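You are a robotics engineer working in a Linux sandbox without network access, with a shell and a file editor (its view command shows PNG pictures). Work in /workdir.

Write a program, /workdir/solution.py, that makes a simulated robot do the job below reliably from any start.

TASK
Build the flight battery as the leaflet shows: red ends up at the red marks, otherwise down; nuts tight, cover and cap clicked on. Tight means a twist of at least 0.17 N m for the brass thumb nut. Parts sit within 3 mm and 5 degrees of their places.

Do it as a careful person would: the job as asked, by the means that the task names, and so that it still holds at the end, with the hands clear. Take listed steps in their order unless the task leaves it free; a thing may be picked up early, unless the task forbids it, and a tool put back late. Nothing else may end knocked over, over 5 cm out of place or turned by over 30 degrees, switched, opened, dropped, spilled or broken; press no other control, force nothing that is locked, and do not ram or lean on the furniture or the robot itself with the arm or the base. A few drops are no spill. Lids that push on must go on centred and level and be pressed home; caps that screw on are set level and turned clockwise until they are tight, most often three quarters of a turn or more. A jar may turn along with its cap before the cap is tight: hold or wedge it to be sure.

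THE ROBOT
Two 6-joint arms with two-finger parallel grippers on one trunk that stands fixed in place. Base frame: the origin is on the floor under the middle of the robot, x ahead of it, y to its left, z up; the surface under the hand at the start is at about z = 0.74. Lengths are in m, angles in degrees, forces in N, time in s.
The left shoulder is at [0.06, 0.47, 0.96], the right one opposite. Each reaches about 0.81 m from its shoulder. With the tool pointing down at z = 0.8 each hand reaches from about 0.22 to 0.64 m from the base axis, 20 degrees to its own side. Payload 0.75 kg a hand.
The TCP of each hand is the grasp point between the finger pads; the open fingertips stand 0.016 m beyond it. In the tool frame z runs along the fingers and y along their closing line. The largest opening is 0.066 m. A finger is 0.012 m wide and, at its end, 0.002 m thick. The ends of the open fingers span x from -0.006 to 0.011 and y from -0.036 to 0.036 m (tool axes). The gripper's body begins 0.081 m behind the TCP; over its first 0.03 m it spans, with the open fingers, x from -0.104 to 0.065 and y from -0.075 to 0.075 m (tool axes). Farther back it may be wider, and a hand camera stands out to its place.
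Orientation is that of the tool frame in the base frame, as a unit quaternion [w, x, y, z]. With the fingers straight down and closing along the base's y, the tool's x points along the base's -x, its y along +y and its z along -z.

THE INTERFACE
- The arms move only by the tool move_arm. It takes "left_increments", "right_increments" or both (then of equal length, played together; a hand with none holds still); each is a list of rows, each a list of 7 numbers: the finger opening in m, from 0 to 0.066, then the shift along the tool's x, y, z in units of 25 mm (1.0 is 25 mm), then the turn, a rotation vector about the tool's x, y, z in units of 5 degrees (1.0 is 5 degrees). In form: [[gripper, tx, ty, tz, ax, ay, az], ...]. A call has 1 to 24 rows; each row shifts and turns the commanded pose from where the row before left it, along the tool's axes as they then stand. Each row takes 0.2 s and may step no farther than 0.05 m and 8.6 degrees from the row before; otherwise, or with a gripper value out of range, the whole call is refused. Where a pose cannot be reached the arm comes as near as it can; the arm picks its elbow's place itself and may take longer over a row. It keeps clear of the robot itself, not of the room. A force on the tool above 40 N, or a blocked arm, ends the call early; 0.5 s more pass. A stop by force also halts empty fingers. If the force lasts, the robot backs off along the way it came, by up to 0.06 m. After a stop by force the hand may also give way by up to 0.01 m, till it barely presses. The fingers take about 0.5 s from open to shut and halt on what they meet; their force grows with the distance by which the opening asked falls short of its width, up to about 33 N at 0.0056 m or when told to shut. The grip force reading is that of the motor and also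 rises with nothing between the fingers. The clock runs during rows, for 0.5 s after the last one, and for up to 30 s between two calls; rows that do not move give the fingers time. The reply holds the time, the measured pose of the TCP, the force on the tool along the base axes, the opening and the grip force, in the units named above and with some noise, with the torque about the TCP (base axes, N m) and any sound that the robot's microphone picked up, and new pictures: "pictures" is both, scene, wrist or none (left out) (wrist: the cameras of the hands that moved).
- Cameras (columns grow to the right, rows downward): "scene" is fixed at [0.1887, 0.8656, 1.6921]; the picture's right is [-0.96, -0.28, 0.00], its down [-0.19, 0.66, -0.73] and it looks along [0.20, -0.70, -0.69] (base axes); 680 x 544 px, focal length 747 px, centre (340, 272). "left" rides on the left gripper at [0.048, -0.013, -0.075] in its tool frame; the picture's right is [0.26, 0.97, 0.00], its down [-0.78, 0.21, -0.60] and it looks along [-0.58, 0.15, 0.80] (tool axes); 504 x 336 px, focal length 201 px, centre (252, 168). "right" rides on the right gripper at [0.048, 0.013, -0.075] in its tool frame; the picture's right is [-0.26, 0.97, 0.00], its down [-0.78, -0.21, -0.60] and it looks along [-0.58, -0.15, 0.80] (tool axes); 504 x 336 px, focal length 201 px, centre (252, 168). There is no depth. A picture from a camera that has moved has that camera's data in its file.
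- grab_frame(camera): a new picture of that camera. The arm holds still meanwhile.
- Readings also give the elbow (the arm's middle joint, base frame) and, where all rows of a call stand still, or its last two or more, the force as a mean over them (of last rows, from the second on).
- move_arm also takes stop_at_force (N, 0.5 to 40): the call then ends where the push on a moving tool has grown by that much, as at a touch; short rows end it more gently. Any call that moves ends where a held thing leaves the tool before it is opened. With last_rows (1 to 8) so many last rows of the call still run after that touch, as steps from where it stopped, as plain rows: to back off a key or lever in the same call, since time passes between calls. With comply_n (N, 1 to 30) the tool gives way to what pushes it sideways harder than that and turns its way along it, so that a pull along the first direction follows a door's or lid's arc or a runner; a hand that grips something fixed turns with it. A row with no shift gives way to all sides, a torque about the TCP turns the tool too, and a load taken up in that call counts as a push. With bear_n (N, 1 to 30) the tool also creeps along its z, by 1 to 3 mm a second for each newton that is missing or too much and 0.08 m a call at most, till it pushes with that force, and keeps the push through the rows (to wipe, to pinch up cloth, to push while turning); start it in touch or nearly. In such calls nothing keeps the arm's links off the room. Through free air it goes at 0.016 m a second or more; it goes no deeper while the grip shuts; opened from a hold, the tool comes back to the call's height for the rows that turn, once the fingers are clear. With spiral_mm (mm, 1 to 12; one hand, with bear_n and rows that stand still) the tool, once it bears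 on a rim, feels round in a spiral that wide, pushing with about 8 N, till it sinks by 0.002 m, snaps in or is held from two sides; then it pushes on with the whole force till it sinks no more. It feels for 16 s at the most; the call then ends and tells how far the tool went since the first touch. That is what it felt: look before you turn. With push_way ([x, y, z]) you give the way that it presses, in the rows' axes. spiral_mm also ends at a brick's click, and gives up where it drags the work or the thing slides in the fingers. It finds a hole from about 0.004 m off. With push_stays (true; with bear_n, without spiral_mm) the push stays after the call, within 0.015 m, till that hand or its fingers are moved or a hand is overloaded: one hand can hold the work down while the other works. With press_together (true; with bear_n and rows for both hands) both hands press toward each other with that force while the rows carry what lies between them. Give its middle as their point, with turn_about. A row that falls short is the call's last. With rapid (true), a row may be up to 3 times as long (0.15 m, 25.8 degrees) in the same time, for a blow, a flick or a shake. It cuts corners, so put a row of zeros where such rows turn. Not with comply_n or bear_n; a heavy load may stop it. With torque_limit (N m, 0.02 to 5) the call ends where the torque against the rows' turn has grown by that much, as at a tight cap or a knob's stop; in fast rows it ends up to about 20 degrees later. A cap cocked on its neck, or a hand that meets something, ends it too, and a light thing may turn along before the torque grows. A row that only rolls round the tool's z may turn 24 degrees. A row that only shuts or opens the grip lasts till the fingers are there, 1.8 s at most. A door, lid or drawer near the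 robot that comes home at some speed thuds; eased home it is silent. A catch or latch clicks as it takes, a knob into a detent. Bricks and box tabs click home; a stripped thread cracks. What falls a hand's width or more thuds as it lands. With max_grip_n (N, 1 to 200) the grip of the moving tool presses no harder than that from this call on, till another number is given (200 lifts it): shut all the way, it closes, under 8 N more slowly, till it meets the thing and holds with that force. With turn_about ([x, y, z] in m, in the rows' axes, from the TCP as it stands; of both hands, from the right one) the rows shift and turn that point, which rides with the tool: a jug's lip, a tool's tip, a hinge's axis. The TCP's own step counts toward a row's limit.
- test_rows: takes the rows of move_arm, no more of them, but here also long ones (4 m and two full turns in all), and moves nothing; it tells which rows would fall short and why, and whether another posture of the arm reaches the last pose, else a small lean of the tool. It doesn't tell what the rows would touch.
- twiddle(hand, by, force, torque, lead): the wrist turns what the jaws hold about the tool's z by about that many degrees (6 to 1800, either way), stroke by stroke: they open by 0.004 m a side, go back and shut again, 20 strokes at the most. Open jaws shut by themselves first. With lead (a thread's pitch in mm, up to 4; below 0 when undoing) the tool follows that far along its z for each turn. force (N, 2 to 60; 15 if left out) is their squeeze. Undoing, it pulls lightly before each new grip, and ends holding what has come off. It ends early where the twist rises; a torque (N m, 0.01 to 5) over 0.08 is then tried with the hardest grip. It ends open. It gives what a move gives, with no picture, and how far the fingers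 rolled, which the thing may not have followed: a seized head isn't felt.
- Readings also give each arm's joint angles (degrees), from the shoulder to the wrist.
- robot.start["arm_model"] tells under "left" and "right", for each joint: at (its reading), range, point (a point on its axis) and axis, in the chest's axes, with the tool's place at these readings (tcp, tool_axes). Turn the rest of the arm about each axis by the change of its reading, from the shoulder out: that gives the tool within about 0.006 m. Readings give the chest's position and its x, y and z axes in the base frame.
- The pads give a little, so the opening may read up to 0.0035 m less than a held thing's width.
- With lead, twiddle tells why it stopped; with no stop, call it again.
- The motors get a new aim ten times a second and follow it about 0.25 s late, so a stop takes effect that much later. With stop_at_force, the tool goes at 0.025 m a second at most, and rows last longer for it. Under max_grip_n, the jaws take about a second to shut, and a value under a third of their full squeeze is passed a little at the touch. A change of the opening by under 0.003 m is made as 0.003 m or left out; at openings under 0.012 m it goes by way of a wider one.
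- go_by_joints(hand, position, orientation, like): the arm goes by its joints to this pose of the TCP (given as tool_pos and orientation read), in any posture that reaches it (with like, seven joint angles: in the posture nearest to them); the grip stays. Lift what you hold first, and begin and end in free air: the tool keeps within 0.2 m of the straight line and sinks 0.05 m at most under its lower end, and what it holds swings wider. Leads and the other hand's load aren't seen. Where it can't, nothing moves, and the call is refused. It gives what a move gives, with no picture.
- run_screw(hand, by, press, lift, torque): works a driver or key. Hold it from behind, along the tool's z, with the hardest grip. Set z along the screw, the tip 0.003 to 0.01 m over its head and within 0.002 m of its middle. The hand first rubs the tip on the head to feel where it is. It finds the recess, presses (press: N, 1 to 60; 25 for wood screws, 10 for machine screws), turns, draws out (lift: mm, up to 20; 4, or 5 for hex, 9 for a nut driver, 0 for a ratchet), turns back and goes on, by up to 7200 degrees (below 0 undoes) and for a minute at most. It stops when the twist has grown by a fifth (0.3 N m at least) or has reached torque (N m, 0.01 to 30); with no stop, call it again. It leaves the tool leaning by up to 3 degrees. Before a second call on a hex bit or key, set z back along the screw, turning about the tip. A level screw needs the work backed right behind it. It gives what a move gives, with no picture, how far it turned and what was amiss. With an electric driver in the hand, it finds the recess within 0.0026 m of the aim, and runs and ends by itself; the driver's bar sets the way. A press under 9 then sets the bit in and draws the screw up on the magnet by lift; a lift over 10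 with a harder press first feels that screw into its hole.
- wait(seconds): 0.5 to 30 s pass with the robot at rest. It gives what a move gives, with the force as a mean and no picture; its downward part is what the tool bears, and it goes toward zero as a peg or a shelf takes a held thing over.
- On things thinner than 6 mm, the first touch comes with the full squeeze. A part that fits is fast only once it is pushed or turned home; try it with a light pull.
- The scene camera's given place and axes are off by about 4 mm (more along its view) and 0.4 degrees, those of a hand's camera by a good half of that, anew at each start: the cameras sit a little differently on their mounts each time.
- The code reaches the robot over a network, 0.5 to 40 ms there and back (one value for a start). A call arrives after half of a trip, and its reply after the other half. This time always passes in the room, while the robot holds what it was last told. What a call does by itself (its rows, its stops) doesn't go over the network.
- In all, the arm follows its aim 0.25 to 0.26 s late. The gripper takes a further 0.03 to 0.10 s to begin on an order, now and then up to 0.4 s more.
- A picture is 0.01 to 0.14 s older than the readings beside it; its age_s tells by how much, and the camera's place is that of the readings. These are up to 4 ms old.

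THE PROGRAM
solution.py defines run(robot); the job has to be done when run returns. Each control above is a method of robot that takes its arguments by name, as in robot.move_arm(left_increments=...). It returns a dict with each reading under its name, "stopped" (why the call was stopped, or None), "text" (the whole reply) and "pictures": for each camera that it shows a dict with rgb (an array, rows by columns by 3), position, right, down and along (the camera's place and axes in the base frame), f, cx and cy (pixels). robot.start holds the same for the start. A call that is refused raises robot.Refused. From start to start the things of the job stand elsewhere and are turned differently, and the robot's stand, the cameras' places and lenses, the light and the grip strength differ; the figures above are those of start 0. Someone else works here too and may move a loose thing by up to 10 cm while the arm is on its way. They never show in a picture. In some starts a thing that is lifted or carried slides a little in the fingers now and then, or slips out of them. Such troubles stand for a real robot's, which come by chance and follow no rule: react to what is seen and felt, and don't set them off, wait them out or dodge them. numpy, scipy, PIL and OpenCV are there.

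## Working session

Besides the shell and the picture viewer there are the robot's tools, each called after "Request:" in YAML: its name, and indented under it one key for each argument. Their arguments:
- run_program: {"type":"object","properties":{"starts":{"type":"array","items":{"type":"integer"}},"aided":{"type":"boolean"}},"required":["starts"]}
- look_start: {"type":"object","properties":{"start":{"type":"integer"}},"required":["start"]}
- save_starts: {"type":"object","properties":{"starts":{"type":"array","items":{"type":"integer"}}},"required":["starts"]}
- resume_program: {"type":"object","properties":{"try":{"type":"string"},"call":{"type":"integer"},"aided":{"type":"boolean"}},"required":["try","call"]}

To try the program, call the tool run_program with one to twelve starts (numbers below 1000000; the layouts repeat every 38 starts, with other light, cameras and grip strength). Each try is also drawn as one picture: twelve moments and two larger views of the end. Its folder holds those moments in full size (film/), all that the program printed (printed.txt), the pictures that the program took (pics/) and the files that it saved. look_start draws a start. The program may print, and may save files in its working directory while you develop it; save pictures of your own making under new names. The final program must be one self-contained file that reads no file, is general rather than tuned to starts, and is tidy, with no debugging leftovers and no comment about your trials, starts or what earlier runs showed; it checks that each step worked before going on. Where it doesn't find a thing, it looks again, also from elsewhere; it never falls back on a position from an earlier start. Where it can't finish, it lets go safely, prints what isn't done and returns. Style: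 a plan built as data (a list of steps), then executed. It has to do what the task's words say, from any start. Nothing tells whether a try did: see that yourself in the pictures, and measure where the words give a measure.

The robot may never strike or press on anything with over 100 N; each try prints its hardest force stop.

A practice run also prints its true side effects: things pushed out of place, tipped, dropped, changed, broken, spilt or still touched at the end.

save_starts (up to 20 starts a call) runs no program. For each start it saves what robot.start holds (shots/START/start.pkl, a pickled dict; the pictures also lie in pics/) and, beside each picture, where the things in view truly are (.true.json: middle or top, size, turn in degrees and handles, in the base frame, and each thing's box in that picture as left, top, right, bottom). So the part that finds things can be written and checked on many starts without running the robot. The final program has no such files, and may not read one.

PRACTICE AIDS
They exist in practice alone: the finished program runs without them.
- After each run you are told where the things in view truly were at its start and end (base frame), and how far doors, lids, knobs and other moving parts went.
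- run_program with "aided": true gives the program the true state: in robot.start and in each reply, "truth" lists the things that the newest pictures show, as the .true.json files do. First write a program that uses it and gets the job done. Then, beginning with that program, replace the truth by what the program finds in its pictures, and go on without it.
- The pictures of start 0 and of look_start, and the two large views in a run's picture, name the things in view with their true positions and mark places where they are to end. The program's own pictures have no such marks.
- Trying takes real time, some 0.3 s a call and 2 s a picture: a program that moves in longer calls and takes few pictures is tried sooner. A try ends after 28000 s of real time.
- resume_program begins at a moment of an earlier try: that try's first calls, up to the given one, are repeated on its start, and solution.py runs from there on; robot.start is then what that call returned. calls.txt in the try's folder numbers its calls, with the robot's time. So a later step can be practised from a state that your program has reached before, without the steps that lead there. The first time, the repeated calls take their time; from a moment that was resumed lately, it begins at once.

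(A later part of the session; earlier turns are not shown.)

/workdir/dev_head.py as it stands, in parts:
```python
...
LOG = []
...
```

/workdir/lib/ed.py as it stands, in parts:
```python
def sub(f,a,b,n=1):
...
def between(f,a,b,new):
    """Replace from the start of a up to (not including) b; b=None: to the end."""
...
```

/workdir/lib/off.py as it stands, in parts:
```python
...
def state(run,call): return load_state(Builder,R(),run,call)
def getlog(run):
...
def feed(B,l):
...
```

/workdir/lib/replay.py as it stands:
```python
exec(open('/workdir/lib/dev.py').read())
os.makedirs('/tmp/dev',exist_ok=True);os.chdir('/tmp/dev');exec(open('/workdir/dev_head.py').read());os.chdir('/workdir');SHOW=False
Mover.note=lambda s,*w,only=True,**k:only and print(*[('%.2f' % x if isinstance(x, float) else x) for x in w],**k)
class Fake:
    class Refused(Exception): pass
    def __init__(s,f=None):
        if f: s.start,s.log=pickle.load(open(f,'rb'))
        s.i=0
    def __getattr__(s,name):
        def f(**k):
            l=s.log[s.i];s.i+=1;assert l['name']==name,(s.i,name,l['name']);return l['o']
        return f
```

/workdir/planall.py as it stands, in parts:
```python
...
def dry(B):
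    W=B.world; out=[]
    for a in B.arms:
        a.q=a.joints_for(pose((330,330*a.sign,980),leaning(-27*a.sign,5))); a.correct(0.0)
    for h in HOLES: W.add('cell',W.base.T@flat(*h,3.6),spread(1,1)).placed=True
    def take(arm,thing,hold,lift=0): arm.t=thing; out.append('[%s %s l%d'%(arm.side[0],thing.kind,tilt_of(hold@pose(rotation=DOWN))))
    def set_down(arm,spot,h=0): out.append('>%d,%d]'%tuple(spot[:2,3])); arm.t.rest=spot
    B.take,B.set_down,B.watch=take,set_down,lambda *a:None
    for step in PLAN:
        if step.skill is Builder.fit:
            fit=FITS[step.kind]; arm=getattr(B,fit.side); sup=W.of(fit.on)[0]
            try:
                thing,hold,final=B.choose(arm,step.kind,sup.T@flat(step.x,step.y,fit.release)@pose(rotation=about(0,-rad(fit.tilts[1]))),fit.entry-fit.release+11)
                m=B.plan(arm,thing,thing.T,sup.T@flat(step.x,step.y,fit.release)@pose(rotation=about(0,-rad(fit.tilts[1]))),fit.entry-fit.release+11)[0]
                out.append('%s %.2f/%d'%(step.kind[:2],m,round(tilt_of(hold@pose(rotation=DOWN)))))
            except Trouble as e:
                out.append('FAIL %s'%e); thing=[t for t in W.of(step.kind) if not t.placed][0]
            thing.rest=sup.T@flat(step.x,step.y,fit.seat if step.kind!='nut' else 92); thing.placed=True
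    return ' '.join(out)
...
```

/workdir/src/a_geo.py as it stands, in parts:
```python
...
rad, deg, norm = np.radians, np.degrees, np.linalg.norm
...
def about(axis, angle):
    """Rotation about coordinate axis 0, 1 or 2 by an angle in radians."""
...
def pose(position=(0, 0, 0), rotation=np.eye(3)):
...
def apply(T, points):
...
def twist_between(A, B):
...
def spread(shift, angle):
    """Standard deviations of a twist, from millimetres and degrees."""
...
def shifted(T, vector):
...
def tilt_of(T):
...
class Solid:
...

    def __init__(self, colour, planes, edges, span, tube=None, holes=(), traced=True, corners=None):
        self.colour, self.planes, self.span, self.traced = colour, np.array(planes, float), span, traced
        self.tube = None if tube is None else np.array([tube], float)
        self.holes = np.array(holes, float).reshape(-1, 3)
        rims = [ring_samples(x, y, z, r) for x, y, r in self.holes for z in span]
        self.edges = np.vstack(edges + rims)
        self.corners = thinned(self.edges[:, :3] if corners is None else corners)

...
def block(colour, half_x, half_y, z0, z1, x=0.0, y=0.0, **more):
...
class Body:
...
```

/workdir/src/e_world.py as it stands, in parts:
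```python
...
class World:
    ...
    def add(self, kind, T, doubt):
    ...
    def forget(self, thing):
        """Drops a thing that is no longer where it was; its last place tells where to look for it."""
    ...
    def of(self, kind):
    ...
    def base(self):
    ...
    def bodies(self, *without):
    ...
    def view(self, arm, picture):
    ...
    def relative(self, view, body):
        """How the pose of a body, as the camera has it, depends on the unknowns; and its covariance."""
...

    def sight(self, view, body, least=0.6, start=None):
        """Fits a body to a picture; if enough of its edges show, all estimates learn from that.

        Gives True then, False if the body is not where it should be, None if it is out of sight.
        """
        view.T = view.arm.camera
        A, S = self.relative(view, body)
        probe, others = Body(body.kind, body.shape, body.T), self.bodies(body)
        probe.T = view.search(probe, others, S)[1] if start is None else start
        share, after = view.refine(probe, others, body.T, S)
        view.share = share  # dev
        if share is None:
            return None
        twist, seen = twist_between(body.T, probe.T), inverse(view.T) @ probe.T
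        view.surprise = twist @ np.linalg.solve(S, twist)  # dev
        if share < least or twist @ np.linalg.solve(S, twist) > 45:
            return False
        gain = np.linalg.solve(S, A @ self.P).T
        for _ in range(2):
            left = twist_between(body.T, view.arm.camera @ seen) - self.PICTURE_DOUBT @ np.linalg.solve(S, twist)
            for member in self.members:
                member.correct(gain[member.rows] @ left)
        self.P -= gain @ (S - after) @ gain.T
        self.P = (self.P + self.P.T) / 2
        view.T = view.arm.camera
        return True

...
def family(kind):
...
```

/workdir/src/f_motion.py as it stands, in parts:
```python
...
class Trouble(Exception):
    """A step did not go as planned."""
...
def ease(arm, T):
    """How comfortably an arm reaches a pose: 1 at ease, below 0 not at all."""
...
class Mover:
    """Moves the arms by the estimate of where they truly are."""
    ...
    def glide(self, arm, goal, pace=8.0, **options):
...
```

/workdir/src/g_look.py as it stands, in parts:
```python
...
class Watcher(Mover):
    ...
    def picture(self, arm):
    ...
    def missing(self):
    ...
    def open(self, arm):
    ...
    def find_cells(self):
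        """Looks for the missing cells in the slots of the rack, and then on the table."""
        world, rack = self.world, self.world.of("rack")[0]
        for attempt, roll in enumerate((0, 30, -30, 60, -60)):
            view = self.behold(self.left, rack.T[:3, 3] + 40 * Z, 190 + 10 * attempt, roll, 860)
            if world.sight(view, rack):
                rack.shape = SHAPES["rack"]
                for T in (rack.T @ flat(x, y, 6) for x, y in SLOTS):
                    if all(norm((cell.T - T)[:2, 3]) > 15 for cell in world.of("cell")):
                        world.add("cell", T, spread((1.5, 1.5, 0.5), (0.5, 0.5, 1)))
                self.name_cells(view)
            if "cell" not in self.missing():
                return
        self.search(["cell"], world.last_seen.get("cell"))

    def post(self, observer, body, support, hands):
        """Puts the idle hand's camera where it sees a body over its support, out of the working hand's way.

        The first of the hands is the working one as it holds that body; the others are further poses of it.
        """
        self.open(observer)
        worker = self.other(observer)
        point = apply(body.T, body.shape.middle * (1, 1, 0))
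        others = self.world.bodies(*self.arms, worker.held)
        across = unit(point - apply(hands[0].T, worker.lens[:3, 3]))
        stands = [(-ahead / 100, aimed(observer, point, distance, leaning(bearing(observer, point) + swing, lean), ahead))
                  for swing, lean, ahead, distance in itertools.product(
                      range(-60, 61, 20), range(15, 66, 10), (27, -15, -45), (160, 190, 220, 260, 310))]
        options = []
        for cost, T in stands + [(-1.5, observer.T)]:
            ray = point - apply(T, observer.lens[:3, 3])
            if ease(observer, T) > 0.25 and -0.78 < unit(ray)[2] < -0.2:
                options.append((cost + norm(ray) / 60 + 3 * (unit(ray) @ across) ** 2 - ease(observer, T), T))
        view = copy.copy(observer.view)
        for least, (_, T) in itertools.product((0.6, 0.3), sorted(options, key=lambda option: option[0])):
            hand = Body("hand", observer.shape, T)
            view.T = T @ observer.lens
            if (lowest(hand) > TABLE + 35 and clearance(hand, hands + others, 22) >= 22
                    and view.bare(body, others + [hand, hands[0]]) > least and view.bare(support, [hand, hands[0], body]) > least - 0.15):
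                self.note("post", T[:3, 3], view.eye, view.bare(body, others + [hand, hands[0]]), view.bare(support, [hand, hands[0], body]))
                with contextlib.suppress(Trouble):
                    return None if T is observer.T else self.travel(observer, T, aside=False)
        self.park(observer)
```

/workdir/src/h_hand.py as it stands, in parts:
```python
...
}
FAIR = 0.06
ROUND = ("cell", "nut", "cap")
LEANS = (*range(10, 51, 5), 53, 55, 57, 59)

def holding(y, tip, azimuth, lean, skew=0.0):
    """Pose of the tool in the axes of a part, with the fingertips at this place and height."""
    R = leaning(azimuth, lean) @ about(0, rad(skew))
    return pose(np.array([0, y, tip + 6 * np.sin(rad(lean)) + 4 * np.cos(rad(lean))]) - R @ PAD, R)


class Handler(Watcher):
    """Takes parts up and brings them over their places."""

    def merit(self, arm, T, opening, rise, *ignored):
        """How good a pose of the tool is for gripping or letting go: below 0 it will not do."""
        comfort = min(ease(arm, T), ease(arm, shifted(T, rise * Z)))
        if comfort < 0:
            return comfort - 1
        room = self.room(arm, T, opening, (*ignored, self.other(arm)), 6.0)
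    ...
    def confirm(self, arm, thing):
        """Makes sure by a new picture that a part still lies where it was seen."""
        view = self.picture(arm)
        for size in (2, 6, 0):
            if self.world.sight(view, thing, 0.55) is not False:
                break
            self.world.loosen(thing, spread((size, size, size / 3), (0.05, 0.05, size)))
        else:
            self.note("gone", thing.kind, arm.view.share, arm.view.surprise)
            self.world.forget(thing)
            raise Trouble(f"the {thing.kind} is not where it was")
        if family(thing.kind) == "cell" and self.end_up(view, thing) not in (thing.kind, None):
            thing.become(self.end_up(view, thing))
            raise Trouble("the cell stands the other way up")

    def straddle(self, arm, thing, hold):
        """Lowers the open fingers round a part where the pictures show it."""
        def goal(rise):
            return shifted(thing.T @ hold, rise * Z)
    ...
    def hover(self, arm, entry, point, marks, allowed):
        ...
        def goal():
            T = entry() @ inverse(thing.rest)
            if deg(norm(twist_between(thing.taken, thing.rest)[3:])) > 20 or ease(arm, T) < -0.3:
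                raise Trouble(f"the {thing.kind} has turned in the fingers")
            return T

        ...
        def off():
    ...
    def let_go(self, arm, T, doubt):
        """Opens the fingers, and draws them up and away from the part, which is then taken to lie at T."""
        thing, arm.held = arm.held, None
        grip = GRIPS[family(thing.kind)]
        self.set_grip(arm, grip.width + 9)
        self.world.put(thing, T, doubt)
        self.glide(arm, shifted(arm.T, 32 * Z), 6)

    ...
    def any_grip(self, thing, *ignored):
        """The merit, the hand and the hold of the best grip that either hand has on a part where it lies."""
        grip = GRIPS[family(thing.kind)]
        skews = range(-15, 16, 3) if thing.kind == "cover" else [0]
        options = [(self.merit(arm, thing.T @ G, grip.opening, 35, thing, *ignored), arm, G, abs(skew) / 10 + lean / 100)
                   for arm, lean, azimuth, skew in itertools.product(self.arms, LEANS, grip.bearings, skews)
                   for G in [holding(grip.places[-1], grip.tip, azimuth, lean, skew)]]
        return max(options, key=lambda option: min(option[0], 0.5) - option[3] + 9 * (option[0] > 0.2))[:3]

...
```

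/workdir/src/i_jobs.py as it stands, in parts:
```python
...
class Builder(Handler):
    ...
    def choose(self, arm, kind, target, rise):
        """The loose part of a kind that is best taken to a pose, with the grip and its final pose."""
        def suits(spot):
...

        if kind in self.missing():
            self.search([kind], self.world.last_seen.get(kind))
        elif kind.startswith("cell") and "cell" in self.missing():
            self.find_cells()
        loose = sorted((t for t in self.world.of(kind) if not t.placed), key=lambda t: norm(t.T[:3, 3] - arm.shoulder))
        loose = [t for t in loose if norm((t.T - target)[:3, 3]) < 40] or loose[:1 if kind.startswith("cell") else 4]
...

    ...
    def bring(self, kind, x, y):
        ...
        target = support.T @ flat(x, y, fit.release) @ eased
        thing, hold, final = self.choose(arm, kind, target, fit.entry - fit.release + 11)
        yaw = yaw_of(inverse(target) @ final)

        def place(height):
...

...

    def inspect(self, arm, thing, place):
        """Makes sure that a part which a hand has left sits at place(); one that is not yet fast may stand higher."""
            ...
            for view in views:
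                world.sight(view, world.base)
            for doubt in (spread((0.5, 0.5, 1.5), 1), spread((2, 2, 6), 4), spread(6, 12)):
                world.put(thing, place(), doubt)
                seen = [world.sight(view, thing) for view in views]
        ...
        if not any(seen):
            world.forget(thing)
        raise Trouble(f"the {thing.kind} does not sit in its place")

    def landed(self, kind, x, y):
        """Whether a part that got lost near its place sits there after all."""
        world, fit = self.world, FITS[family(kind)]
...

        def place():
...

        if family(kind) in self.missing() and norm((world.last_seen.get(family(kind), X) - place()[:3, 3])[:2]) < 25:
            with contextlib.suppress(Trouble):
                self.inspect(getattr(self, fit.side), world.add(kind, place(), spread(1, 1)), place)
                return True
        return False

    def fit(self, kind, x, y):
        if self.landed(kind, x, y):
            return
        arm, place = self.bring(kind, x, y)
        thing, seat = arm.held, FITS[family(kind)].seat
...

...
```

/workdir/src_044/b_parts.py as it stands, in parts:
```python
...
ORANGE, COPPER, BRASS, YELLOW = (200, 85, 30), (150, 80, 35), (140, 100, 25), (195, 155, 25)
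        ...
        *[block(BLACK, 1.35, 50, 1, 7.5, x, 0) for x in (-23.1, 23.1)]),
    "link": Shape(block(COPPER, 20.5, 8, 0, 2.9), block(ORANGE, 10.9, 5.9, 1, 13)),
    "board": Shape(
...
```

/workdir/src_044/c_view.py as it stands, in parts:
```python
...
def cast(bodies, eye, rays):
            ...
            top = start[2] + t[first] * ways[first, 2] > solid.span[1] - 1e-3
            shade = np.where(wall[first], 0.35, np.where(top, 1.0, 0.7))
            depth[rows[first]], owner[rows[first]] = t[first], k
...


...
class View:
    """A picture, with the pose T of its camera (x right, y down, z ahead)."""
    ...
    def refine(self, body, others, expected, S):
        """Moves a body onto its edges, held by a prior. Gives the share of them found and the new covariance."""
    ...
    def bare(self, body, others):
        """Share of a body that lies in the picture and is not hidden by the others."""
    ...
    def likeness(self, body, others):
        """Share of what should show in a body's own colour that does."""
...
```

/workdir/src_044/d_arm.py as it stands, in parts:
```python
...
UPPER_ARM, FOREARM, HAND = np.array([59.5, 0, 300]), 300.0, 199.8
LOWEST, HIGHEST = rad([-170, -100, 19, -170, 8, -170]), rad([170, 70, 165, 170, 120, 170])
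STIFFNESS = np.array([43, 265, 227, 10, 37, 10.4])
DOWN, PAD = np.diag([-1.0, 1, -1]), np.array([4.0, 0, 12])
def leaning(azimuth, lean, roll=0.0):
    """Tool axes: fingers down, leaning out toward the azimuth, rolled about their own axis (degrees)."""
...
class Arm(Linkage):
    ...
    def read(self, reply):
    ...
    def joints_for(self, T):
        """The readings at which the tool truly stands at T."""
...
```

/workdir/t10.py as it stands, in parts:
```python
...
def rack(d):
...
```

```bash
cd /workdir && export OMP_NUM_THREADS=1 && cp -r src src_045 && cat > e.py <<'E'
exec(open('lib/ed.py').read())
sub('a_geo.py','''holes=(), traced=True, corners=None):
        self.colour, self.planes, self.span, self.traced = colour, np.array(planes, float), span, traced
''','''holes=(), traced=True, corners=None, shade=0.7):
        self.colour, self.planes, self.span = colour, np.array(planes, float), span
        self.traced, self.shade = traced, shade
''')
sub('c_view.py','np.where(top, 1.0, 0.7))','np.where(top, 1.0, solid.shade))')
E
python3 e.py
echo "(b) plate unshaded"; PATCH='SHAPES["link"].solids[0].shade=1.0' python3 linkfit.py 045
echo "(b2) both unshaded"; PATCH='SHAPES["link"].solids[0].shade=1.0;SHAPES["link"].solids[1].shade=1.0' python3 linkfit.py 045
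cat > /tmp/pc.py <<'E'
_s=View.search
def search(self,body,others,S):
    sc,T=_s(self,body,others,S)
    c=[Body(body.kind,body.shape,t) for t in (T,body.T)]
    sh=[self.refine(p,others,body.T,S)[0] or 0 for p in c]
    return sc,(T,body.T)[int(sh[1]>sh[0])]
View.search=search
E
echo "(c) two starts"; PATCH="$(cat /tmp/pc.py)" python3 linkfit.py 045
echo "(b+c)"; PATCH="$(cat /tmp/pc.py)
SHAPES['link'].solids[0].shade=1.0" python3 linkfit.py 045
```

```text
(b) plate unshaded
53 mean [42.01  0.02 -0.07 -0.71  0.14  0.49  0.45  0.9   0.79  0.92  0.74] 
rms [0.62 0.17 0.85 0.57 0.92 0.58] >1.5mm 5 low share [ 0  2  0 10]
(b2) both unshaded
53 mean [42.01  0.04 -0.04 -0.73  0.29  0.79  0.39  0.9   0.77  0.9   0.71] 
rms [0.6  0.41 0.97 0.64 1.36 0.51] >1.5mm 7 low share [0 2 1 9]
(c) two starts
53 mean [42.01  0.08 -0.09 -0.68  0.23  0.65  0.37  0.84  0.77  0.88  0.75] 
rms [0.51 0.19 0.84 0.63 1.07 0.49] >1.5mm 4 low share [0 4 0 6]
(b+c)
53 mean [42.01  0.05 -0.08 -0.69  0.17  0.59  0.45  0.9   0.8   0.92  0.75] 
rms [0.55 0.18 0.83 0.57 0.72 0.58] >1.5mm 3 low share [ 0  1  0 10]
```

```bash
cd /workdir && export OMP_NUM_THREADS=1; for k in nut cap cover board frame; do echo "== $k"; KIND=$k python3 linkfit.py 045; KIND=$k PATCH="$(cat /tmp/pc.py)" python3 linkfit.py 045; done; cat lib/cases.py | tail -22
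```

```text
== nut
21 mean [37.87 -0.87 -0.06  1.44  0.12 -0.28 -0.05  0.88  0.54  0.88  0.5 ] 
rms [0.91 0.15 1.55 0.37 0.65 0.28] >1.5mm 14 low share [0 7 0 8]
21 mean [37.87 -0.86 -0.06  1.43  0.12 -0.29 -0.05  0.88  0.55  0.88  0.51] 
rms [0.91 0.15 1.54 0.38 0.66 0.29] >1.5mm 14 low share [0 7 0 8]
== cap
9 mean [39.5  -0.45  0.19 -0.18 -0.21  0.54  0.15  0.85  0.91  0.87  0.93] 
rms [1.36 0.23 0.83 0.44 1.36 0.35] >1.5mm 3 low share [0 0 0 0]
9 mean [39.5  -0.41  0.18 -0.24 -0.26  0.57  0.21  0.83  0.91  0.86  0.94] 
rms [1.43 0.23 0.75 0.49 1.44 0.42] >1.5mm 3 low share [0 0 0 0]
== cover
10 mean [48.69  0.8   0.05 -0.13 -0.06  0.7  -0.09  0.73  0.99  0.72  0.95] 
rms [2.   0.4  0.56 0.28 1.58 0.22] >1.5mm 2 low share [0 0 0 0]
10 mean [48.69  0.79  0.06 -0.13 -0.06  0.7  -0.1   0.73  0.99  0.72  0.95] 
rms [2.   0.41 0.56 0.29 1.58 0.23] >1.5mm 2 low share [0 0 0 0]
== board
11 mean [35.59  0.01  0.19  0.25 -0.07 -0.02  0.34  0.74  0.77  0.74  0.75] 
rms [0.58 0.24 0.95 0.5  0.22 0.67] >1.5mm 1 low share [0 0 0 0]
11 mean [35.59  0.01  0.19  0.25 -0.08 -0.02  0.34  0.74  0.77  0.74  0.75] 
rms [0.58 0.25 0.95 0.51 0.22 0.67] >1.5mm 1 low share [0 0 0 0]
== frame
12 mean [40.39  0.23 -0.93  0.02  0.59  0.47  0.84  0.85  0.91  0.79  0.92] 
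rms [1.09 1.2  0.56 0.79 0.97 0.99] >1.5mm 2 low share [0 0 0 0]
12 mean [40.39  0.23 -0.93  0.02  0.6   0.47  0.84  0.85  0.91  0.79  0.92] 
rms [1.09 1.2  0.56 0.79 0.97 0.99] >1.5mm 2 low share [0 0 0 0]
def load_cases(pat='*',keep=lambda c:True):
    out=[]
    for f in sorted(glob.glob('/workdir/cases/%s.pkl'%pat)):
        C,P=pickle.load(open(f,'rb'))
        for c in C:
            if keep(c): c['pic']=P[c['n'],c['side']]; out.append(c)
    return out
def view_of(c):
    v=View.__new__(View); p=c['pic']; v.rgb=p['rgb'].astype('f4')/0.8; v.f=p['f']; v.centre=p['centre']; v.T=c['cam'].copy(); v.size=np.array(v.rgb.shape[1::-1]); v.slopes={}; v.fitted=None
    return v
def refit(c):
    v=view_of(c); b=body_of(c['body']); T0=b.T; others=[body_of(d) for d in c['others']]
    b.T=v.search(b,others,c['S'])[1] if c['start'] is None else c['start']
    share,after=v.refine(b,others,T0,c['S'])
    return v,b,others,share,twist_between(T0,b.T)
def tile(c,size=250,dots=True):
    v,b,o,share,tw=refit(c)
    if v.fitted is None: return np.zeros((size,size,3),'u1')
    e=v.fitted[0]; mid=(e.pixel.min(0)+e.pixel.max(0))/2; h=np.ptp(e.pixel,axis=0).max()/2+8
    box=np.r_[np.maximum(mid-h,0),np.minimum(mid+h,v.size)].astype(int)
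    im=overlay(v,*(v.fitted if dots else (e[:0],)),box=box,s=-size)[::-1,::-1].copy()
    cv2.putText(im,'%s:%d%s %.2f'%(c['run'].split('start')[1],c['n'],c['side'][0],share or 0),(2,11),0,.42,(0,255,255)); return im
```

```bash
cd /workdir && export OMP_NUM_THREADS=1; cat > e.py <<'E'
exec(open('lib/ed.py').read())
sub('b_parts.py','block(COPPER, 20.5, 8, 0, 2.9)','block(COPPER, 20.5, 8, 0, 2.9, shade=1)')
sub('e_world.py','''        probe, others = Body(body.kind, body.shape, body.T), self.bodies(body)
        probe.T = view.search(probe, others, S)[1] if start is None else start
        share, after = view.refine(probe, others, body.T, S)
''','''        others = self.bodies(body)
        starts = [start] if start is not None else [view.search(body, others, S)[1], body.T]
        probes = [Body(body.kind, body.shape, T) for T in starts]
        share, after, probe = max(((*view.refine(probe, others, body.T, S), probe) for probe in probes),
                                  key=lambda fit: fit[0] or 0)
''')
E
python3 e.py; python3 linkfit.py 045
for r in 12.3 12.15; do KIND=nut PATCH="SHAPES['nut']=Shape(rod(BRASS, $r, 3.5, 14, bore=3.3), rod(BRASS, 8, 0, 4, bore=3.3, traced=False))" python3 linkfit.py 045; done
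KIND=nut PATCH="SHAPES['nut']=Shape(rod(BRASS, 12.3, 3.5, 14, bore=3.3,shade=1), rod(BRASS, 8, 0, 4, bore=3.3, traced=False))" python3 linkfit.py 045
for s in runs/04[45]_start*; do awk '/STATE balance board/{p=1} /STATE right thumb nut/{p=0} p' $s/notes.txt | grep -E "hold|feel" | sed -E 's/^[0-9]+ //; s/hold ([0-9.]+) \[.*\] ([0-9.]+)/L\2/; s/feel \[([^]]*)\].*/(\1)/' | tr -s ' ' | tr '\n' ' ' | cut -c1-200; echo; done
```

```text
53 mean [42.01  0.05 -0.08 -0.69  0.17  0.59  0.45  0.9   0.8   0.92  0.75] 
rms [0.55 0.18 0.83 0.57 0.72 0.58] >1.5mm 3 low share [ 0  1  0 10]
21 mean [37.87 -0.72  0.02  1.13  0.09 -0.55 -0.03  0.87  0.52  0.88  0.53] 
rms [0.81 0.15 1.3  0.37 0.8  0.29] >1.5mm 11 low share [0 8 0 8]
21 mean [37.87 -0.6   0.07  0.89  0.1  -0.77 -0.03  0.87  0.53  0.86  0.52] 
rms [0.74 0.16 1.17 0.38 0.97 0.3 ] >1.5mm 9 low share [0 7 0 8]
21 mean [37.87 -0.57  0.1   0.93 -0.21  0.64  0.12  0.9   0.6   0.89  0.6 ] 
rms [0.73 0.17 1.13 0.47 1.07 0.33] >1.5mm 6 low share [0 7 0 7]
L45.00 (-0.64 0.24 -6.33) L20.00 (-0.06 -0.15 -1.65) ( 0.99 -0.42 -3.47) ( 0.83 0.06 -6.96) 

L45.00 (-0.07 0.53 -4.97) L20.00 (-0.52 -0.15 -7.56) 

L45.00 L45.00 (-1.26 -0.05 -1.65) (-0.88 -0.85 -6.27) L20.00 (-0.72 -0.21 -2.37) ( 0.37 -0.6 -7.35) 

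L45.00 ( 1.07 -0.2 -2.34) ( 0.86 0.55 -6.92) 

L45.00 ( 0.34 -1. -6.34) L20.00 ( 0.64 -0.37 -7.06) 

L45.00 ( 0.86 -0.28 -6.52) L35.00 ( 0.11 -1.51 -1.91) ( 0.92 -2.05 -2.23) (-0.18 -0.5 -6.1 ) 

L45.00 ( 1.26 -1.65 -6.57) L20.00 ( 0.78 0.02 -2.75) ( 1.3 -0.47 -7.59) 

L50.00 L50.00 L50.00 L50.00 L50.00 (-0.52 -1.51 -6.72) L25.00 ( 0.08 -0.22 -5.96) 

L50.00 ( 0.91 0.1 -0.84) ( 0.52 -1.44 -0.94) (-0.83 0.77 -6.45) L25.00 ( 0.1 0.45 -2.02) ( 0.55 0.32 -2.24) ( 0.54 -0.37 -7.35) 

L50.00 (-0.37 -1.3 -5.77) L50.00 (-0.85 -0.3 -3.93) 

L45.00 ( 0.08 0.84 -3.07) (-0.45 0.35 -6.14) L20.00 (-0.82 0.11 -2.49) ( 0.38 -0.62 -7.57) 


L45.00 (-0.49 0.76 -5.36) L45.00 (-1.18 0.32 -1.54) (-0.39 -0.5 -6.77) 

L45.00 (-0.44 0.55 -6.56) L20.00 L20.00 ( 0.06 -0.19 -6.37) 

L45.00 ( 0.26 0.31 -5.83) L35.00 (-1.3 -0.91 -1.8 ) ( 0.72 -0.58 -4.5 ) 

L50.00 (-0.23 0.57 -1.83) (-0.61 0.13 -6.49) L25.00 ( 0.15 -0.23 -2.33) (-0.93 -1.05 -7.12) 

L45.00 (-0.49 0.74 -6.01) L20.00 ( 0.93 -0.68 -7.31) 

L50.00 (-0.74 1.28 -7.04) L25.00 (-0.06 -0.21 -1.79) ( 0.13 -0.36 -7.16) 

L45.00 ( 0.52 -0. -4.19) L40.00 L40.00 L40.00 L40.00 L40.00 

L45.00 (-0.56 0.53 -4.15) L20.00 ( 0.15 0.08 -6.95) 

L50.00 (-0.93 -0.12 -6.46) L25.00 ( 0.03 0.27 -1.76) ( 0.35 0.04 -4.9 ) 

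L45.00 (-0.12 0.66 -6.34) L40.00 (-0.4 -0.64 -1.71) ( 0.58 -0.13 -4.33) 


L50.00 ( 0.2 -0.58 -3.25) (-0.03 0.31 -6.94) L25.00 ( 0.03 -0.36 -2.84) ( 0.37 -0.14 -7.38) 
```

```bash
cd /workdir && export OMP_NUM_THREADS=1; cat > t.py <<'E'
exec(open('/workdir/lib/off.py').read())
import re
Mover.note=lambda *a,**k:None
for run in sys.argv[1:]:
    start,L=getlog(run); out=[]
    for st,name in re.findall(r'(\d+) STATE (cell [148]|link frame|copper link .|balance board|left thumb nut|right thumb nut|tightening the right nut)',open('runs/%s/notes.txt'%run).read()):
        st=int(st); B=state(run,st); W=B.world
        if not W.of('cover'): continue
        c=W.of('cover')[0]; row=''
        for a in B.arms: a.read([l for l in L[:st] if l['name']!='grab_frame'][-1]['o'])
        for l in L[st-2:st]:
            if l['name']=='grab_frame':
                v=feed(B,l); o=W.bodies(c); bare=v.bare(c,o)
                if bare>0.3:
                    r=W.sight(v,c); row+=' %s b%.1f s%.2f l%.1f'%(v.arm.side[0],bare,v.share or 0,v.likeness(c,o))
        out.append(name[:2]+name[-1]+row)
    print(run,' | '.join(out))
E
python3 t.py 044_start26 044_start53 045_start53 045_start49 042_start18 045_start23 045_start24
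```

```text
044_start26 ce1 l b1.0 s0.97 l0.9 | ce4 l b0.6 s1.00 l0.9 | ce8 l b0.4 s1.00 l1.0 | lie r b0.6 s1.00 l0.9 | co1 | co2 | co3 l b0.4 s1.00 l0.9 | co4 l b0.4 s1.00 l0.9 | bad l b0.4 s0.99 l0.9 | let | rit l b0.4 s0.95 l0.9 r b0.5 s0.96 l0.9 | tit
044_start53 ce1 l b0.9 s0.43 l0.7 r b0.4 s0.16 l0.7 | ce4 l b0.6 s0.46 l0.7 | ce8 l b0.7 s0.48 l0.8 r b1.0 s0.58 l0.8 | lie l b0.3 s0.23 l0.5 r b0.4 s0.29 l0.6 | co1 l b0.4 s0.27 l0.5 | co2 l b0.5 s0.34 l0.5 | co3 l b0.5 s0.36 l0.5 | co4 l b0.5 s0.34 l0.5 | bad l b0.4 s0.67 l0.9 | let l b0.5 s0.31 l0.4 | rit l b0.7 s0.28 l0.6 r b0.7 s0.51 l0.7 | tit
045_start53 ce1 l b0.9 s0.41 l0.7 r b0.4 s0.18 l0.7 | ce4 l b0.6 s0.43 l0.7 | ce8 l b0.7 s0.51 l0.8 r b0.4 s0.11 l0.9 | lie l b0.3 s0.20 l0.5 r b0.8 s0.70 l0.8 | co1 l b1.0 s0.25 l0.6 r b0.4 s0.65 l0.8 | co2 l b0.9 s0.29 l0.6 r b0.6 s0.62 l0.9 | co3 l b0.5 s0.37 l0.5 r b0.7 s0.63 l0.9 | co4 l b0.5 s0.30 l0.5 r b0.9 s0.62 l0.8 | bad l b0.4 s0.71 l0.9 | let l b0.4 s0.22 l0.4 | rit l b0.6 s0.30 l0.6 r b0.7 s0.52 l0.7 | tit
045_start49 ce1 l b1.0 s0.90 l0.9 | ce4 l b0.6 s0.94 l0.9 | ce8 l b0.5 s0.87 l1.0 | lie r b0.6 s0.90 l1.0 | co1 l b1.0 s0.94 l0.9 | co2 l b1.0 s0.94 l0.9 r b0.6 s0.94 l1.0 | co3 l b0.5 s0.85 l0.9 r b0.8 s0.93 l1.0 | co4 l b0.5 s0.78 l1.0 r b0.8 s0.94 l1.0 | bad l b0.6 s0.10 l0.6 | let
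042_start18 ce1 l b0.9 s0.96 l0.9 | ce4 l b0.6 s0.99 l0.8 | ce8 l b0.4 s0.99 l1.0 r b0.7 s0.96 l0.9 | lie r b0.6 s0.98 l0.9 | co1 | co2 | co3 | co4 | bad l b0.6 s0.96 l0.8 | let | rit l b0.4 s0.96 l0.9 r b0.5 s0.96 l0.9 | tit
045_start23 ce1 l b1.0 s0.96 l0.9 | ce4 l b0.7 s1.00 l0.9 | ce8 l b0.5 s0.99 l1.0 | lie l b0.5 s0.86 l0.9 r b0.5 s0.97 l0.9 | co1 l b1.0 s0.88 l0.9 r b0.3 s0.98 l0.9 | co2 l b1.0 s0.89 l0.9 r b0.6 s0.98 l1.0 | co3 l b1.0 s0.87 l0.9 r b0.8 s0.98 l0.9 | co4 l b0.5 s0.91 l0.9 r b0.8 s0.98 l1.0 | bad l b0.5 s0.97 l0.9 | let | rit l b0.7 s0.99 l0.9 | tit
045_start24 ce1 l b0.9 s0.74 l0.9 | ce4 l b0.6 s0.86 l0.8 | ce8 l b0.7 s0.91 l0.9 | lie l b0.3 s0.98 l1.0 r b0.6 s0.91 l0.9 | co1 l b1.0 s0.81 l0.9 r b0.4 s0.92 l1.0 | co2 l b0.5 s0.83 l0.9 r b0.7 s0.95 l1.0 | co3 l b0.6 s0.84 l0.9 r b0.7 s0.99 l0.9 | co4 l b0.6 s0.82 l0.9 r b0.9 s0.99 l0.9 | bad l b0.6 s0.91 l0.8 | let | rit l b0.8 s0.96 l0.9 r b0.4 s0.66 l0.9 | tit
```

```bash
cd /workdir && export OMP_NUM_THREADS=1; cat > t.py <<'E'
exec(open('/workdir/lib/off.py').read())
import re, multiprocessing as mp
Mover.note=lambda *a,**k:None
def one(run):
    start,L=getlog(run); out=[]
    S=[(int(a),b) for a,b in re.findall(r'(\d+) STATE (.*)',open('runs/%s/notes.txt'%run).read())]
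    for (st,name),(en,nxt) in zip(S,S[1:]):
        if nxt!='lifted' or name.startswith('tight'): continue
        B=state(run,st); W=B.world
        if not W.of('cover') or W.of('cover')[0].placed: continue
        c=W.of('cover')[0]
        for a in B.arms: a.read([l for l in L[:st] if l['name']!='grab_frame'][-1]['o'])
        for n in range(st,en):
            v=feed(B,L[n])
            if v is not None:
                o=W.bodies(c); bare=v.bare(c,o)
                if bare>0.35:
                    r=W.sight(v,c,0.7); out.append((n+1,name[:3],v.arm.side[0],round(bare,2),round(v.share or 0,2),r))
    bad=[o for o in out if o[-1] is False]
    return '%s %d %s'%(run,len(out),' '.join('%d %s %s b%.2f s%.2f;'%o[:5] for o in bad)[:230])
with mp.Pool(2) as p:
    for r in p.imap(one,[d[5:] for d in sorted(glob.glob('runs/04[45]_start*'))]): print(r)
E
python3 t.py
```

```text
044_start20 19 122 cel l b0.91 s0.70; 127 cel l b0.68 s0.61; 152 cel l b0.92 s0.70; 154 cel l b0.71 s0.69;
044_start21 10 35 fin l b0.62 s0.67; 42 fin l b0.46 s0.39;
044_start22 16 392 cop l b0.59 s0.68;
044_start23 11 
044_start24 9 128 cel l b0.51 s0.52; 254 cel l b0.52 s0.54;
044_start25 15 545 lef r b0.95 s0.24; 546 lef l b0.65 s0.48;
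044_start26 17 
044_start27 30 
044_start38 19 42 fin l b0.45 s0.28; 70 cel l b0.36 s0.57; 72 cel l b0.38 s0.49;
044_start39 12 
044_start53 12 32 fin l b0.91 s0.51; 299 cel l b0.93 s0.27; 301 cel l b0.59 s0.26; 305 cel l b0.35 s0.08; 308 cel l b0.41 s0.05; 309 cel r b0.97 s0.59; 425 cop r b0.63 s0.49; 427 cop r b0.50 s0.58; 436 cop l b0.51 s0.35; 468 cop r b0.69 s0.36; 4
044_start55 6 
045_start23 17 529 lef r b1.00 s0.30; 530 lef l b0.42 s0.40;
045_start24 19 
045_start25 19 522 lef r b1.00 s0.21; 523 lef l b0.90 s0.54;
045_start27 26 
045_start42 13 168 cel l b0.50 s0.62;
045_start45 20 
045_start49 22 41 fin l b0.50 s0.64; 486 cop r b0.76 s0.09; 488 cop r b0.69 s0.04; 492 cop r b0.55 s0.10;
045_start53 13 32 fin l b0.93 s0.49; 34 fin l b0.93 s0.48; 303 cel l b1.00 s0.31; 305 cel l b0.59 s0.25; 310 cel l b0.36 s0.00; 313 cel l b0.47 s0.05; 314 cel r b0.42 s0.10; 420 cop r b0.38 s0.32; 422 cop r b0.38 s0.38; 426 cop r b0.42 s0.39; 47
045_start55 22 216 cel l b0.50 s0.58; 218 cel l b0.38 s0.52;
045_start57 30 39 fin l b0.37 s0.69; 622 lef r b0.93 s0.09; 623 lef l b0.50 s0.15;
045_start60 6 
045_start65 14 
```

```bash
cd /workdir && export OMP_NUM_THREADS=1; cat > e.py <<'E'
exec(open('lib/ed.py').read())
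sub('d_arm.py','rad([170, 70, 165,','rad([170, 72, 165,')
sub('e_world.py','''    def sight(self, view, body, least=0.6, start=None):''','''    def match(self, view, body, S, start=None):
        """Fits a body to a picture. Gives the share of its edges that show, the doubt that is left, and that fit."""
        others = self.bodies(body)
        starts = [view.search(body, others, S)[1], body.T] if start is None else [start]
        probes = [Body(body.kind, body.shape, T) for T in starts]
        return max(((*view.refine(probe, others, body.T, S), probe) for probe in probes), key=lambda fit: fit[0] or 0)

    def mind_cover(self, view):
        """Forgets the loose cover, which the hands have to pass, if a picture shows that it has been moved."""
        for cover in self.of("cover"):
            near = norm(cover.T[:3, 3] - view.eye) < 430
            if near and not cover.placed and not cover.hand and view.bare(cover, self.bodies(cover)) > 0.55:
                if (self.match(view, cover, self.relative(view, cover)[1])[0] or 1) < 0.48:
                    print("COVER FORGOTTEN", len(LOG))  # dev
                    self.forget(cover)

    def sight(self, view, body, least=0.6, start=None):''')
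between('e_world.py','''        others = self.bodies(body)
        starts = [start] if start is not None''','        view.share = share','''        share, after, probe = self.match(view, body, S, start)
''')
sub('g_look.py','''                    world.forget(thing)
        for kind in self.missing():''','''                    world.forget(thing)
        world.mind_cover(view)
        for kind in self.missing():''')
sub('h_hand.py','''            raise Trouble("the cell stands the other way up")
''','''            raise Trouble("the cell stands the other way up")
        self.world.mind_cover(view)
        if "cover" in self.missing():
            raise Trouble("the cover is not where it was")
''')
sub('i_jobs.py','''        if kind in self.missing():
            self.search([kind], self.world.last_seen.get(kind))
        elif kind.startswith("cell") and "cell" in self.missing():
            self.find_cells()
''','''        self.find("cover")
        self.find(family(kind))
''')
sub('g_look.py','''    def post(self, observer''','''    def find(self, kind):
        """Looks for the parts of a kind that are missing, first where one was last seen."""
        if kind == "cell" and kind in self.missing():
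            self.find_cells()
        if kind in self.missing():
            self.search([kind], self.world.last_seen.get(kind))
        if not self.world.of(kind):
            raise Trouble(f"no {kind} is found")

    def post(self, observer''')
sub('g_look.py','''                return
        self.search(["cell"], world.last_seen.get("cell"))
''','''                return
''')
sub('g_look.py','''"""Looks for the missing cells in the slots of the rack, and then on the table."""''','''"""Looks for the missing cells in the slots of the rack."""''')
sub('i_jobs.py','''                world.sight(view, world.base)
            for doubt''','''                world.sight(view, world.base)
                world.mind_cover(view)
            for doubt''')
sub('e_world.py','''            near = norm(cover.T[:3, 3] - view.eye) < 430
''','''            near = 60 < norm(cover.T[:2, 3] - self.base.T[:2, 3]) and norm(cover.T[:3, 3] - view.eye) < 430
''')
sub('e_world.py','if near and not cover.placed and not cover.hand and','if near and not cover.hand and')
between('i_jobs.py','''        if family(kind) in self.missing() and norm(''','    def fit(self','''        if family(kind) in self.missing() and norm((world.last_seen.get(family(kind), X) - place()[:3, 3])[:2]) < 25:
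            world.add(kind, place(), spread(1, 1))
        for thing in world.of(kind):
            if not thing.placed and norm((thing.T - place())[:3, 3]) < 3:
                with contextlib.suppress(Trouble):
                    self.inspect(getattr(self, fit.side), thing, place)
                    return True
        return False

''')
sub('i_jobs.py','Whether a part that got lost near its place sits there after all.','Whether a part that was left or lost at its place sits there after all.')
sub('h_hand.py','''            if deg(norm(twist_between(thing.taken, thing.rest)[3:])) > 20 or ease(arm, T) < -0.3:
''','''            if deg(norm(twist_between(thing.taken, thing.rest)[3:])) > (20 if ease(arm, T) > 0.05 else 5):
''')
sub('i_jobs.py','fit.entry - fit.release + 11)','max(fit.entry - fit.release + 11, RETREAT))')
sub('h_hand.py','self.glide(arm, shifted(arm.T, 32 * Z), 6)','self.glide(arm, shifted(arm.T, RETREAT * Z), 6)')
sub('h_hand.py','FAIR = 0.06\n','FAIR, RETREAT = 0.06, 32.0\n')
between('h_hand.py','def holding(','class Handler','''def holding(y, tip, azimuth, lean, skew=0.0, short=0.0):
    """Pose of the tool in the axes of a part, with the fingertips at this place and height, or short of it."""
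    R = leaning(azimuth, lean) @ about(0, rad(skew))
    pads = np.array([0, y, tip + 6 * np.sin(rad(lean)) + 4 * np.cos(rad(lean))]) - short * about(2, rad(azimuth)) @ X
    return pose(pads - R @ PAD, R)


''')
between('h_hand.py','''        skews = range(-15''','        return max(options, key=lambda option: min(option[0], 0.5)','''        skews, shorts = range(-15, 16, 3) if thing.kind == "cover" else [0], (0, 4) if thing.kind in ("nut", "cap") else [0]
        options = []
        for arm, azimuth, lean, skew, short in itertools.product(self.arms, grip.bearings, LEANS, skews, shorts):
            hold = holding(grip.places[-1], grip.tip, azimuth, lean, skew, short)
            merit = self.merit(arm, thing.T @ hold, grip.opening, 35, thing, *ignored)
            options.append((merit, arm, hold, (abs(skew) + short) / 10 + lean / 100))
''')
E
python3 e.py; sed -i 's/fit.entry-fit.release+11/max(32,fit.entry-fit.release+11)/g' planall.py; python3 planall.py | cut -c1-250; cat > t.py <<'E'
exec(open('/workdir/lib/off.py').read())
B=state('045_start65',922); c=B.world.of('cap')[0]; print(c.T[:3,3],norm(c.T[:2,3]-B.right.shoulder[:2]),deg(B.right.error[:6]))
for d in (0,4,8,12):
    T0=c.rest; c.rest=shifted(T0,d*X); m,a,h=B.any_grip(c); print(d,m,apply(h,PAD),tilt_of(h@pose(rotation=DOWN)),deg(a.joints_for(c.T@h))); c.rest=T0
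E
python3 t.py; grep -A4 "gone cap" runs/04[45]_start*/notes.txt -h | grep -v settle | cut -c1-100;  grep -A9 "gone cap" runs/04[45]_start*/notes.txt -h | grep seen
```

```text
 0 [l frame l10 >400,210] fr 1.02/40 li 0.41/50 li 0.51/45 li 0.45/35 li 0.51/50 bo 1.11/35 nu 1.09/45 nu 1.17/25 [r cover l30 >610,-270] co 0.81/53 ca 0.94/40
 1 [l frame l10 >610,270] fr 0.85/35 li 0.42/50 li 0.51/50 li 0.29/35 [r link l10 >460,-240] li 0.51/50 bo 1.10/35 nu 1.11/45 nu 0.59/50 co 0.68/50 ca 1.13/35
 4 [l frame l10 >610,210] fr 1.11/40 li 0.44/50 li 0.53/45 li 0.50/45 [r link l10 >370,-330] li 0.37/35 bo 1.10/35 nu 1.16/45 nu 1.17/25 co 0.81/50 ca 1.15/35
 5 [l frame l19 >400,210] fr 1.08/40 li 0.46/50 li 0.54/45 li 0.51/40 li 0.51/50 bo 1.09/40 nu 1.16/45 nu 1.18/20 co 0.59/45 ca 1.06/35
 7 [l frame l14 >610,210] fr 1.11/40 li 0.34/50 li 0.49/45 li 0.50/40 li 0.39/40 bo 1.08/35 nu 1.11/50 nu 1.16/25 co 0.43/50 ca 1.17/35
 8 fr 1.07/45 li 0.47/45 li 0.51/40 li 0.54/30 li 0.51/50 bo 1.09/35 nu 1.16/45 nu 1.20/20 co 0.16/40 ca 0.69/40
 9 fr 1.11/40 li 0.44/45 li 0.54/45 li 0.51/30 li 0.51/50 bo 1.08/40 nu 1.12/45 nu 1.19/20 [r cover l30 >610,-270] co 1.05/53 ca 1.15/35
10 [l frame l10 >400,-30] fr 1.12/40 li 0.44/45 li 0.54/45 li 0.51/30 li 0.31/30 bo 1.10/35 nu 1.11/45 nu 1.19/20 co 0.62/45 ca 0.57/45
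11 [l frame l10 >580,270] fr 0.96/35 li 0.42/50 li 0.51/45 li 0.15/40 [r link l10 >460,-240] li 0.50/50 bo 1.11/35 nu 1.16/45 nu 0.23/50 co 0.10/40 ca 1.12/35
12 fr 1.11/40 li 0.42/50 li 0.51/45 li 0.50/40 li 0.51/50 bo 1.10/35 nu 1.09/45 nu 1.20/25 co 0.16/40 ca 0.84/40
13 [l frame l10 >610,270] fr 0.94/35 li 0.44/50 li 0.53/45 li 0.48/30 [r link l10 >400,-210] li 0.51/50 bo 1.10/35 nu 1.15/45 nu 1.20/25 co 0.13/53 ca 1.15/35
14 fr 0.96/50 li 0.44/50 li 0.53/45 li 0.53/45 [r link l10 >460,-360] li 0.40/40 bo 1.11/35 nu 1.14/45 nu 1.14/20 co 1.02/53 ca 0.78/40
15 [l frame l10 >580,270] fr 0.95/35 li 0.44/50 li 0.52/50 li 0.47/45 li 0.33/40 bo 1.08/40 nu 1.13/45 nu 1.17/25 co 0.77/50 ca 0.21/45
16 fr 0.73/53 li 0.46/45 li 0.54/45 li 0.53/30 li 0.06/20 bo 1.10/35 nu 1.13/45 nu 1.19/20 [r cover l20 >610,-270] co 1.05/50 ca 0.84/40
17 [l frame l14 >610,210] fr 1.11/40 li 0.41/50 li 0.51/45 li 0.51/40 li 0.44/45 bo 1.10/35 nu 1.11/50 nu 1.16/25 co 0.68/53 ca 0.62/45
18 fr 1.12/35 li 0.45/50 li 0.54/45 li 0.53/45 [r link l10 >460,-270] li 0.51/50 bo 1.09/40 nu 1.15/45 nu 1.16/20 co 0.11/45 ca 0.79/35
19 [l frame l10 >610,210] fr 1.11/40 li 0.43/50 li 0.52/45 li 0.48/30 [r link l10 >370,-300] li 0.37/35 bo 1.11/35 nu 1.14/45 [r cover l25 >520,-270] nu 0.87/40 co 0.94/53 ca 1.13/35
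20 [l frame l14 >430,210] fr 1.06/35 li 0.43/50 li 0.53/45 li 0.11/40 [r link l10 >400,-270] li 0.51/50 bo 1.10/35 nu 1.13/45 nu 1.18/25 [r cover l13 >610,-270] co 0.94/53 ca 1.01/35
21 [l frame l14 >610,210] fr 1.12/40 li 0.46/50 li 0.54/45 li 0.51/30 [r link l10 >400,-180] li 0.51/50 bo 1.09/40 nu 1.13/45 nu 1.18/20 co 0.30/45 ca 1.14/35
22 fr 1.13/35 li 0.45/45 li 0.53/45 li 0.53/45 li 0.51/50 bo 1.08/40 nu 1.11/45 nu 1.19/20 [r cover l25 >550,-270] co 1.04/50 ca 1.13/35
23 [l frame l14 >610,210] fr 0.97/35 li 0.44/50 li 0.53/45 li 0.52/45 li 0.26/45 bo 1.11/35 nu 1.15/45 [r cover l14 >550,-300] nu 0.44/45 co 1.08/50 ca 0.75/40
24 [l frame l10 >580,240] fr 0.74/35 li 0.42/50 li 0.51/45 li 0.46/35 [r link l10 >460,-270] li 0.43/45 bo 1.11/35 nu 1.11/45 nu 1.18/25 co 0.06/45 ca 0.42/45
25 [l frame l10 >610,270] fr 0.95/35 li 0.43/45 li 0.53/45 li 0.50/30 li 0.50/50 bo 1.11/35 nu 1.11/45 [r cover l10 >520,-270] nu 1.09/35 co 1.04/53 ca 0.32/45
26 fr 0.89/53 li 0.41/45 li 0.53/45 li 0.50/40 li 0.50/50 bo 1.09/40 nu 1.13/45 nu 1.16/20 co 0.45/45 ca 0.90/40
27 fr 1.09/40 li 0.39/50 li 0.50/45 li 0.50/40 [r link l10 >400,-240] li 0.50/50 bo 1.11/35 nu 1.07/45 nu 1.16/25 [r cover l20 >610,-270] co 0.83/53 ca 1.01/35
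[ 791.22 -347.6   740.  ] 741.3975147249173 [-1.03 -0.2   0.31  3.35 -1.33  3.36]
0 -0.10444999257700974 [ 0.    0.   11.21] 57.00000000000001 [ 13.18  69.99  47.25 -60.4   12.57  59.37]
4 -0.10412499903901236 [-4.    0.   11.21] 57.00000000000001 [ 13.17  69.99  47.26 -60.4   12.56  59.37]
8 -1.1409566017159574 [ 0.    0.   11.21] 57.00000000000001 [  9.36  71.69  43.63  23.35   9.89 -32.29]
12 -1.2294891573981046 [ 0.    0.   11.21] 57.00000000000001 [  9.31  72.98  40.9   19.86  11.22 -28.78]
964 gone cap 0.01 0.82
964 TROUBLE cap the cap is not where it was
967 look right [ 660. -360.  900.] 75 []
967 choose cap 1.15
967 hold 1.15 [ 0.    0.   10.72] 35.00
--
899 gone cap 0.00 1.65
899 TROUBLE cap the cap is not where it was
902 look right [ 660. -360.  900.] 77 []
902 choose cap 0.61
902 hold 0.61 [ 0.    0.   10.92] 40.00
--
916 gone cap 0.00 0.00
916 TROUBLE cap the cap is not where it was
919 look right [ 660. -300.  900.] 85 []
919 choose cap 1.14
919 hold 1.14 [ 0.    0.   10.72] 35.00
--
915 gone cap 0.00 0.00
915 TROUBLE cap the cap is not where it was
918 look right [ 615. -360.  900.] 97 ['cap']
920 look right [ 615. -360.  900.] 109 ['cap']
922 look right [ 660. -360.  900.] 71 []
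970 seen 0.97 [ 685.41 -442.16  740.02]
905 seen 0.97 [ 729.66 -325.06  740.11]
922 seen 0.96 [ 686.1  -352.83  740.07]
```

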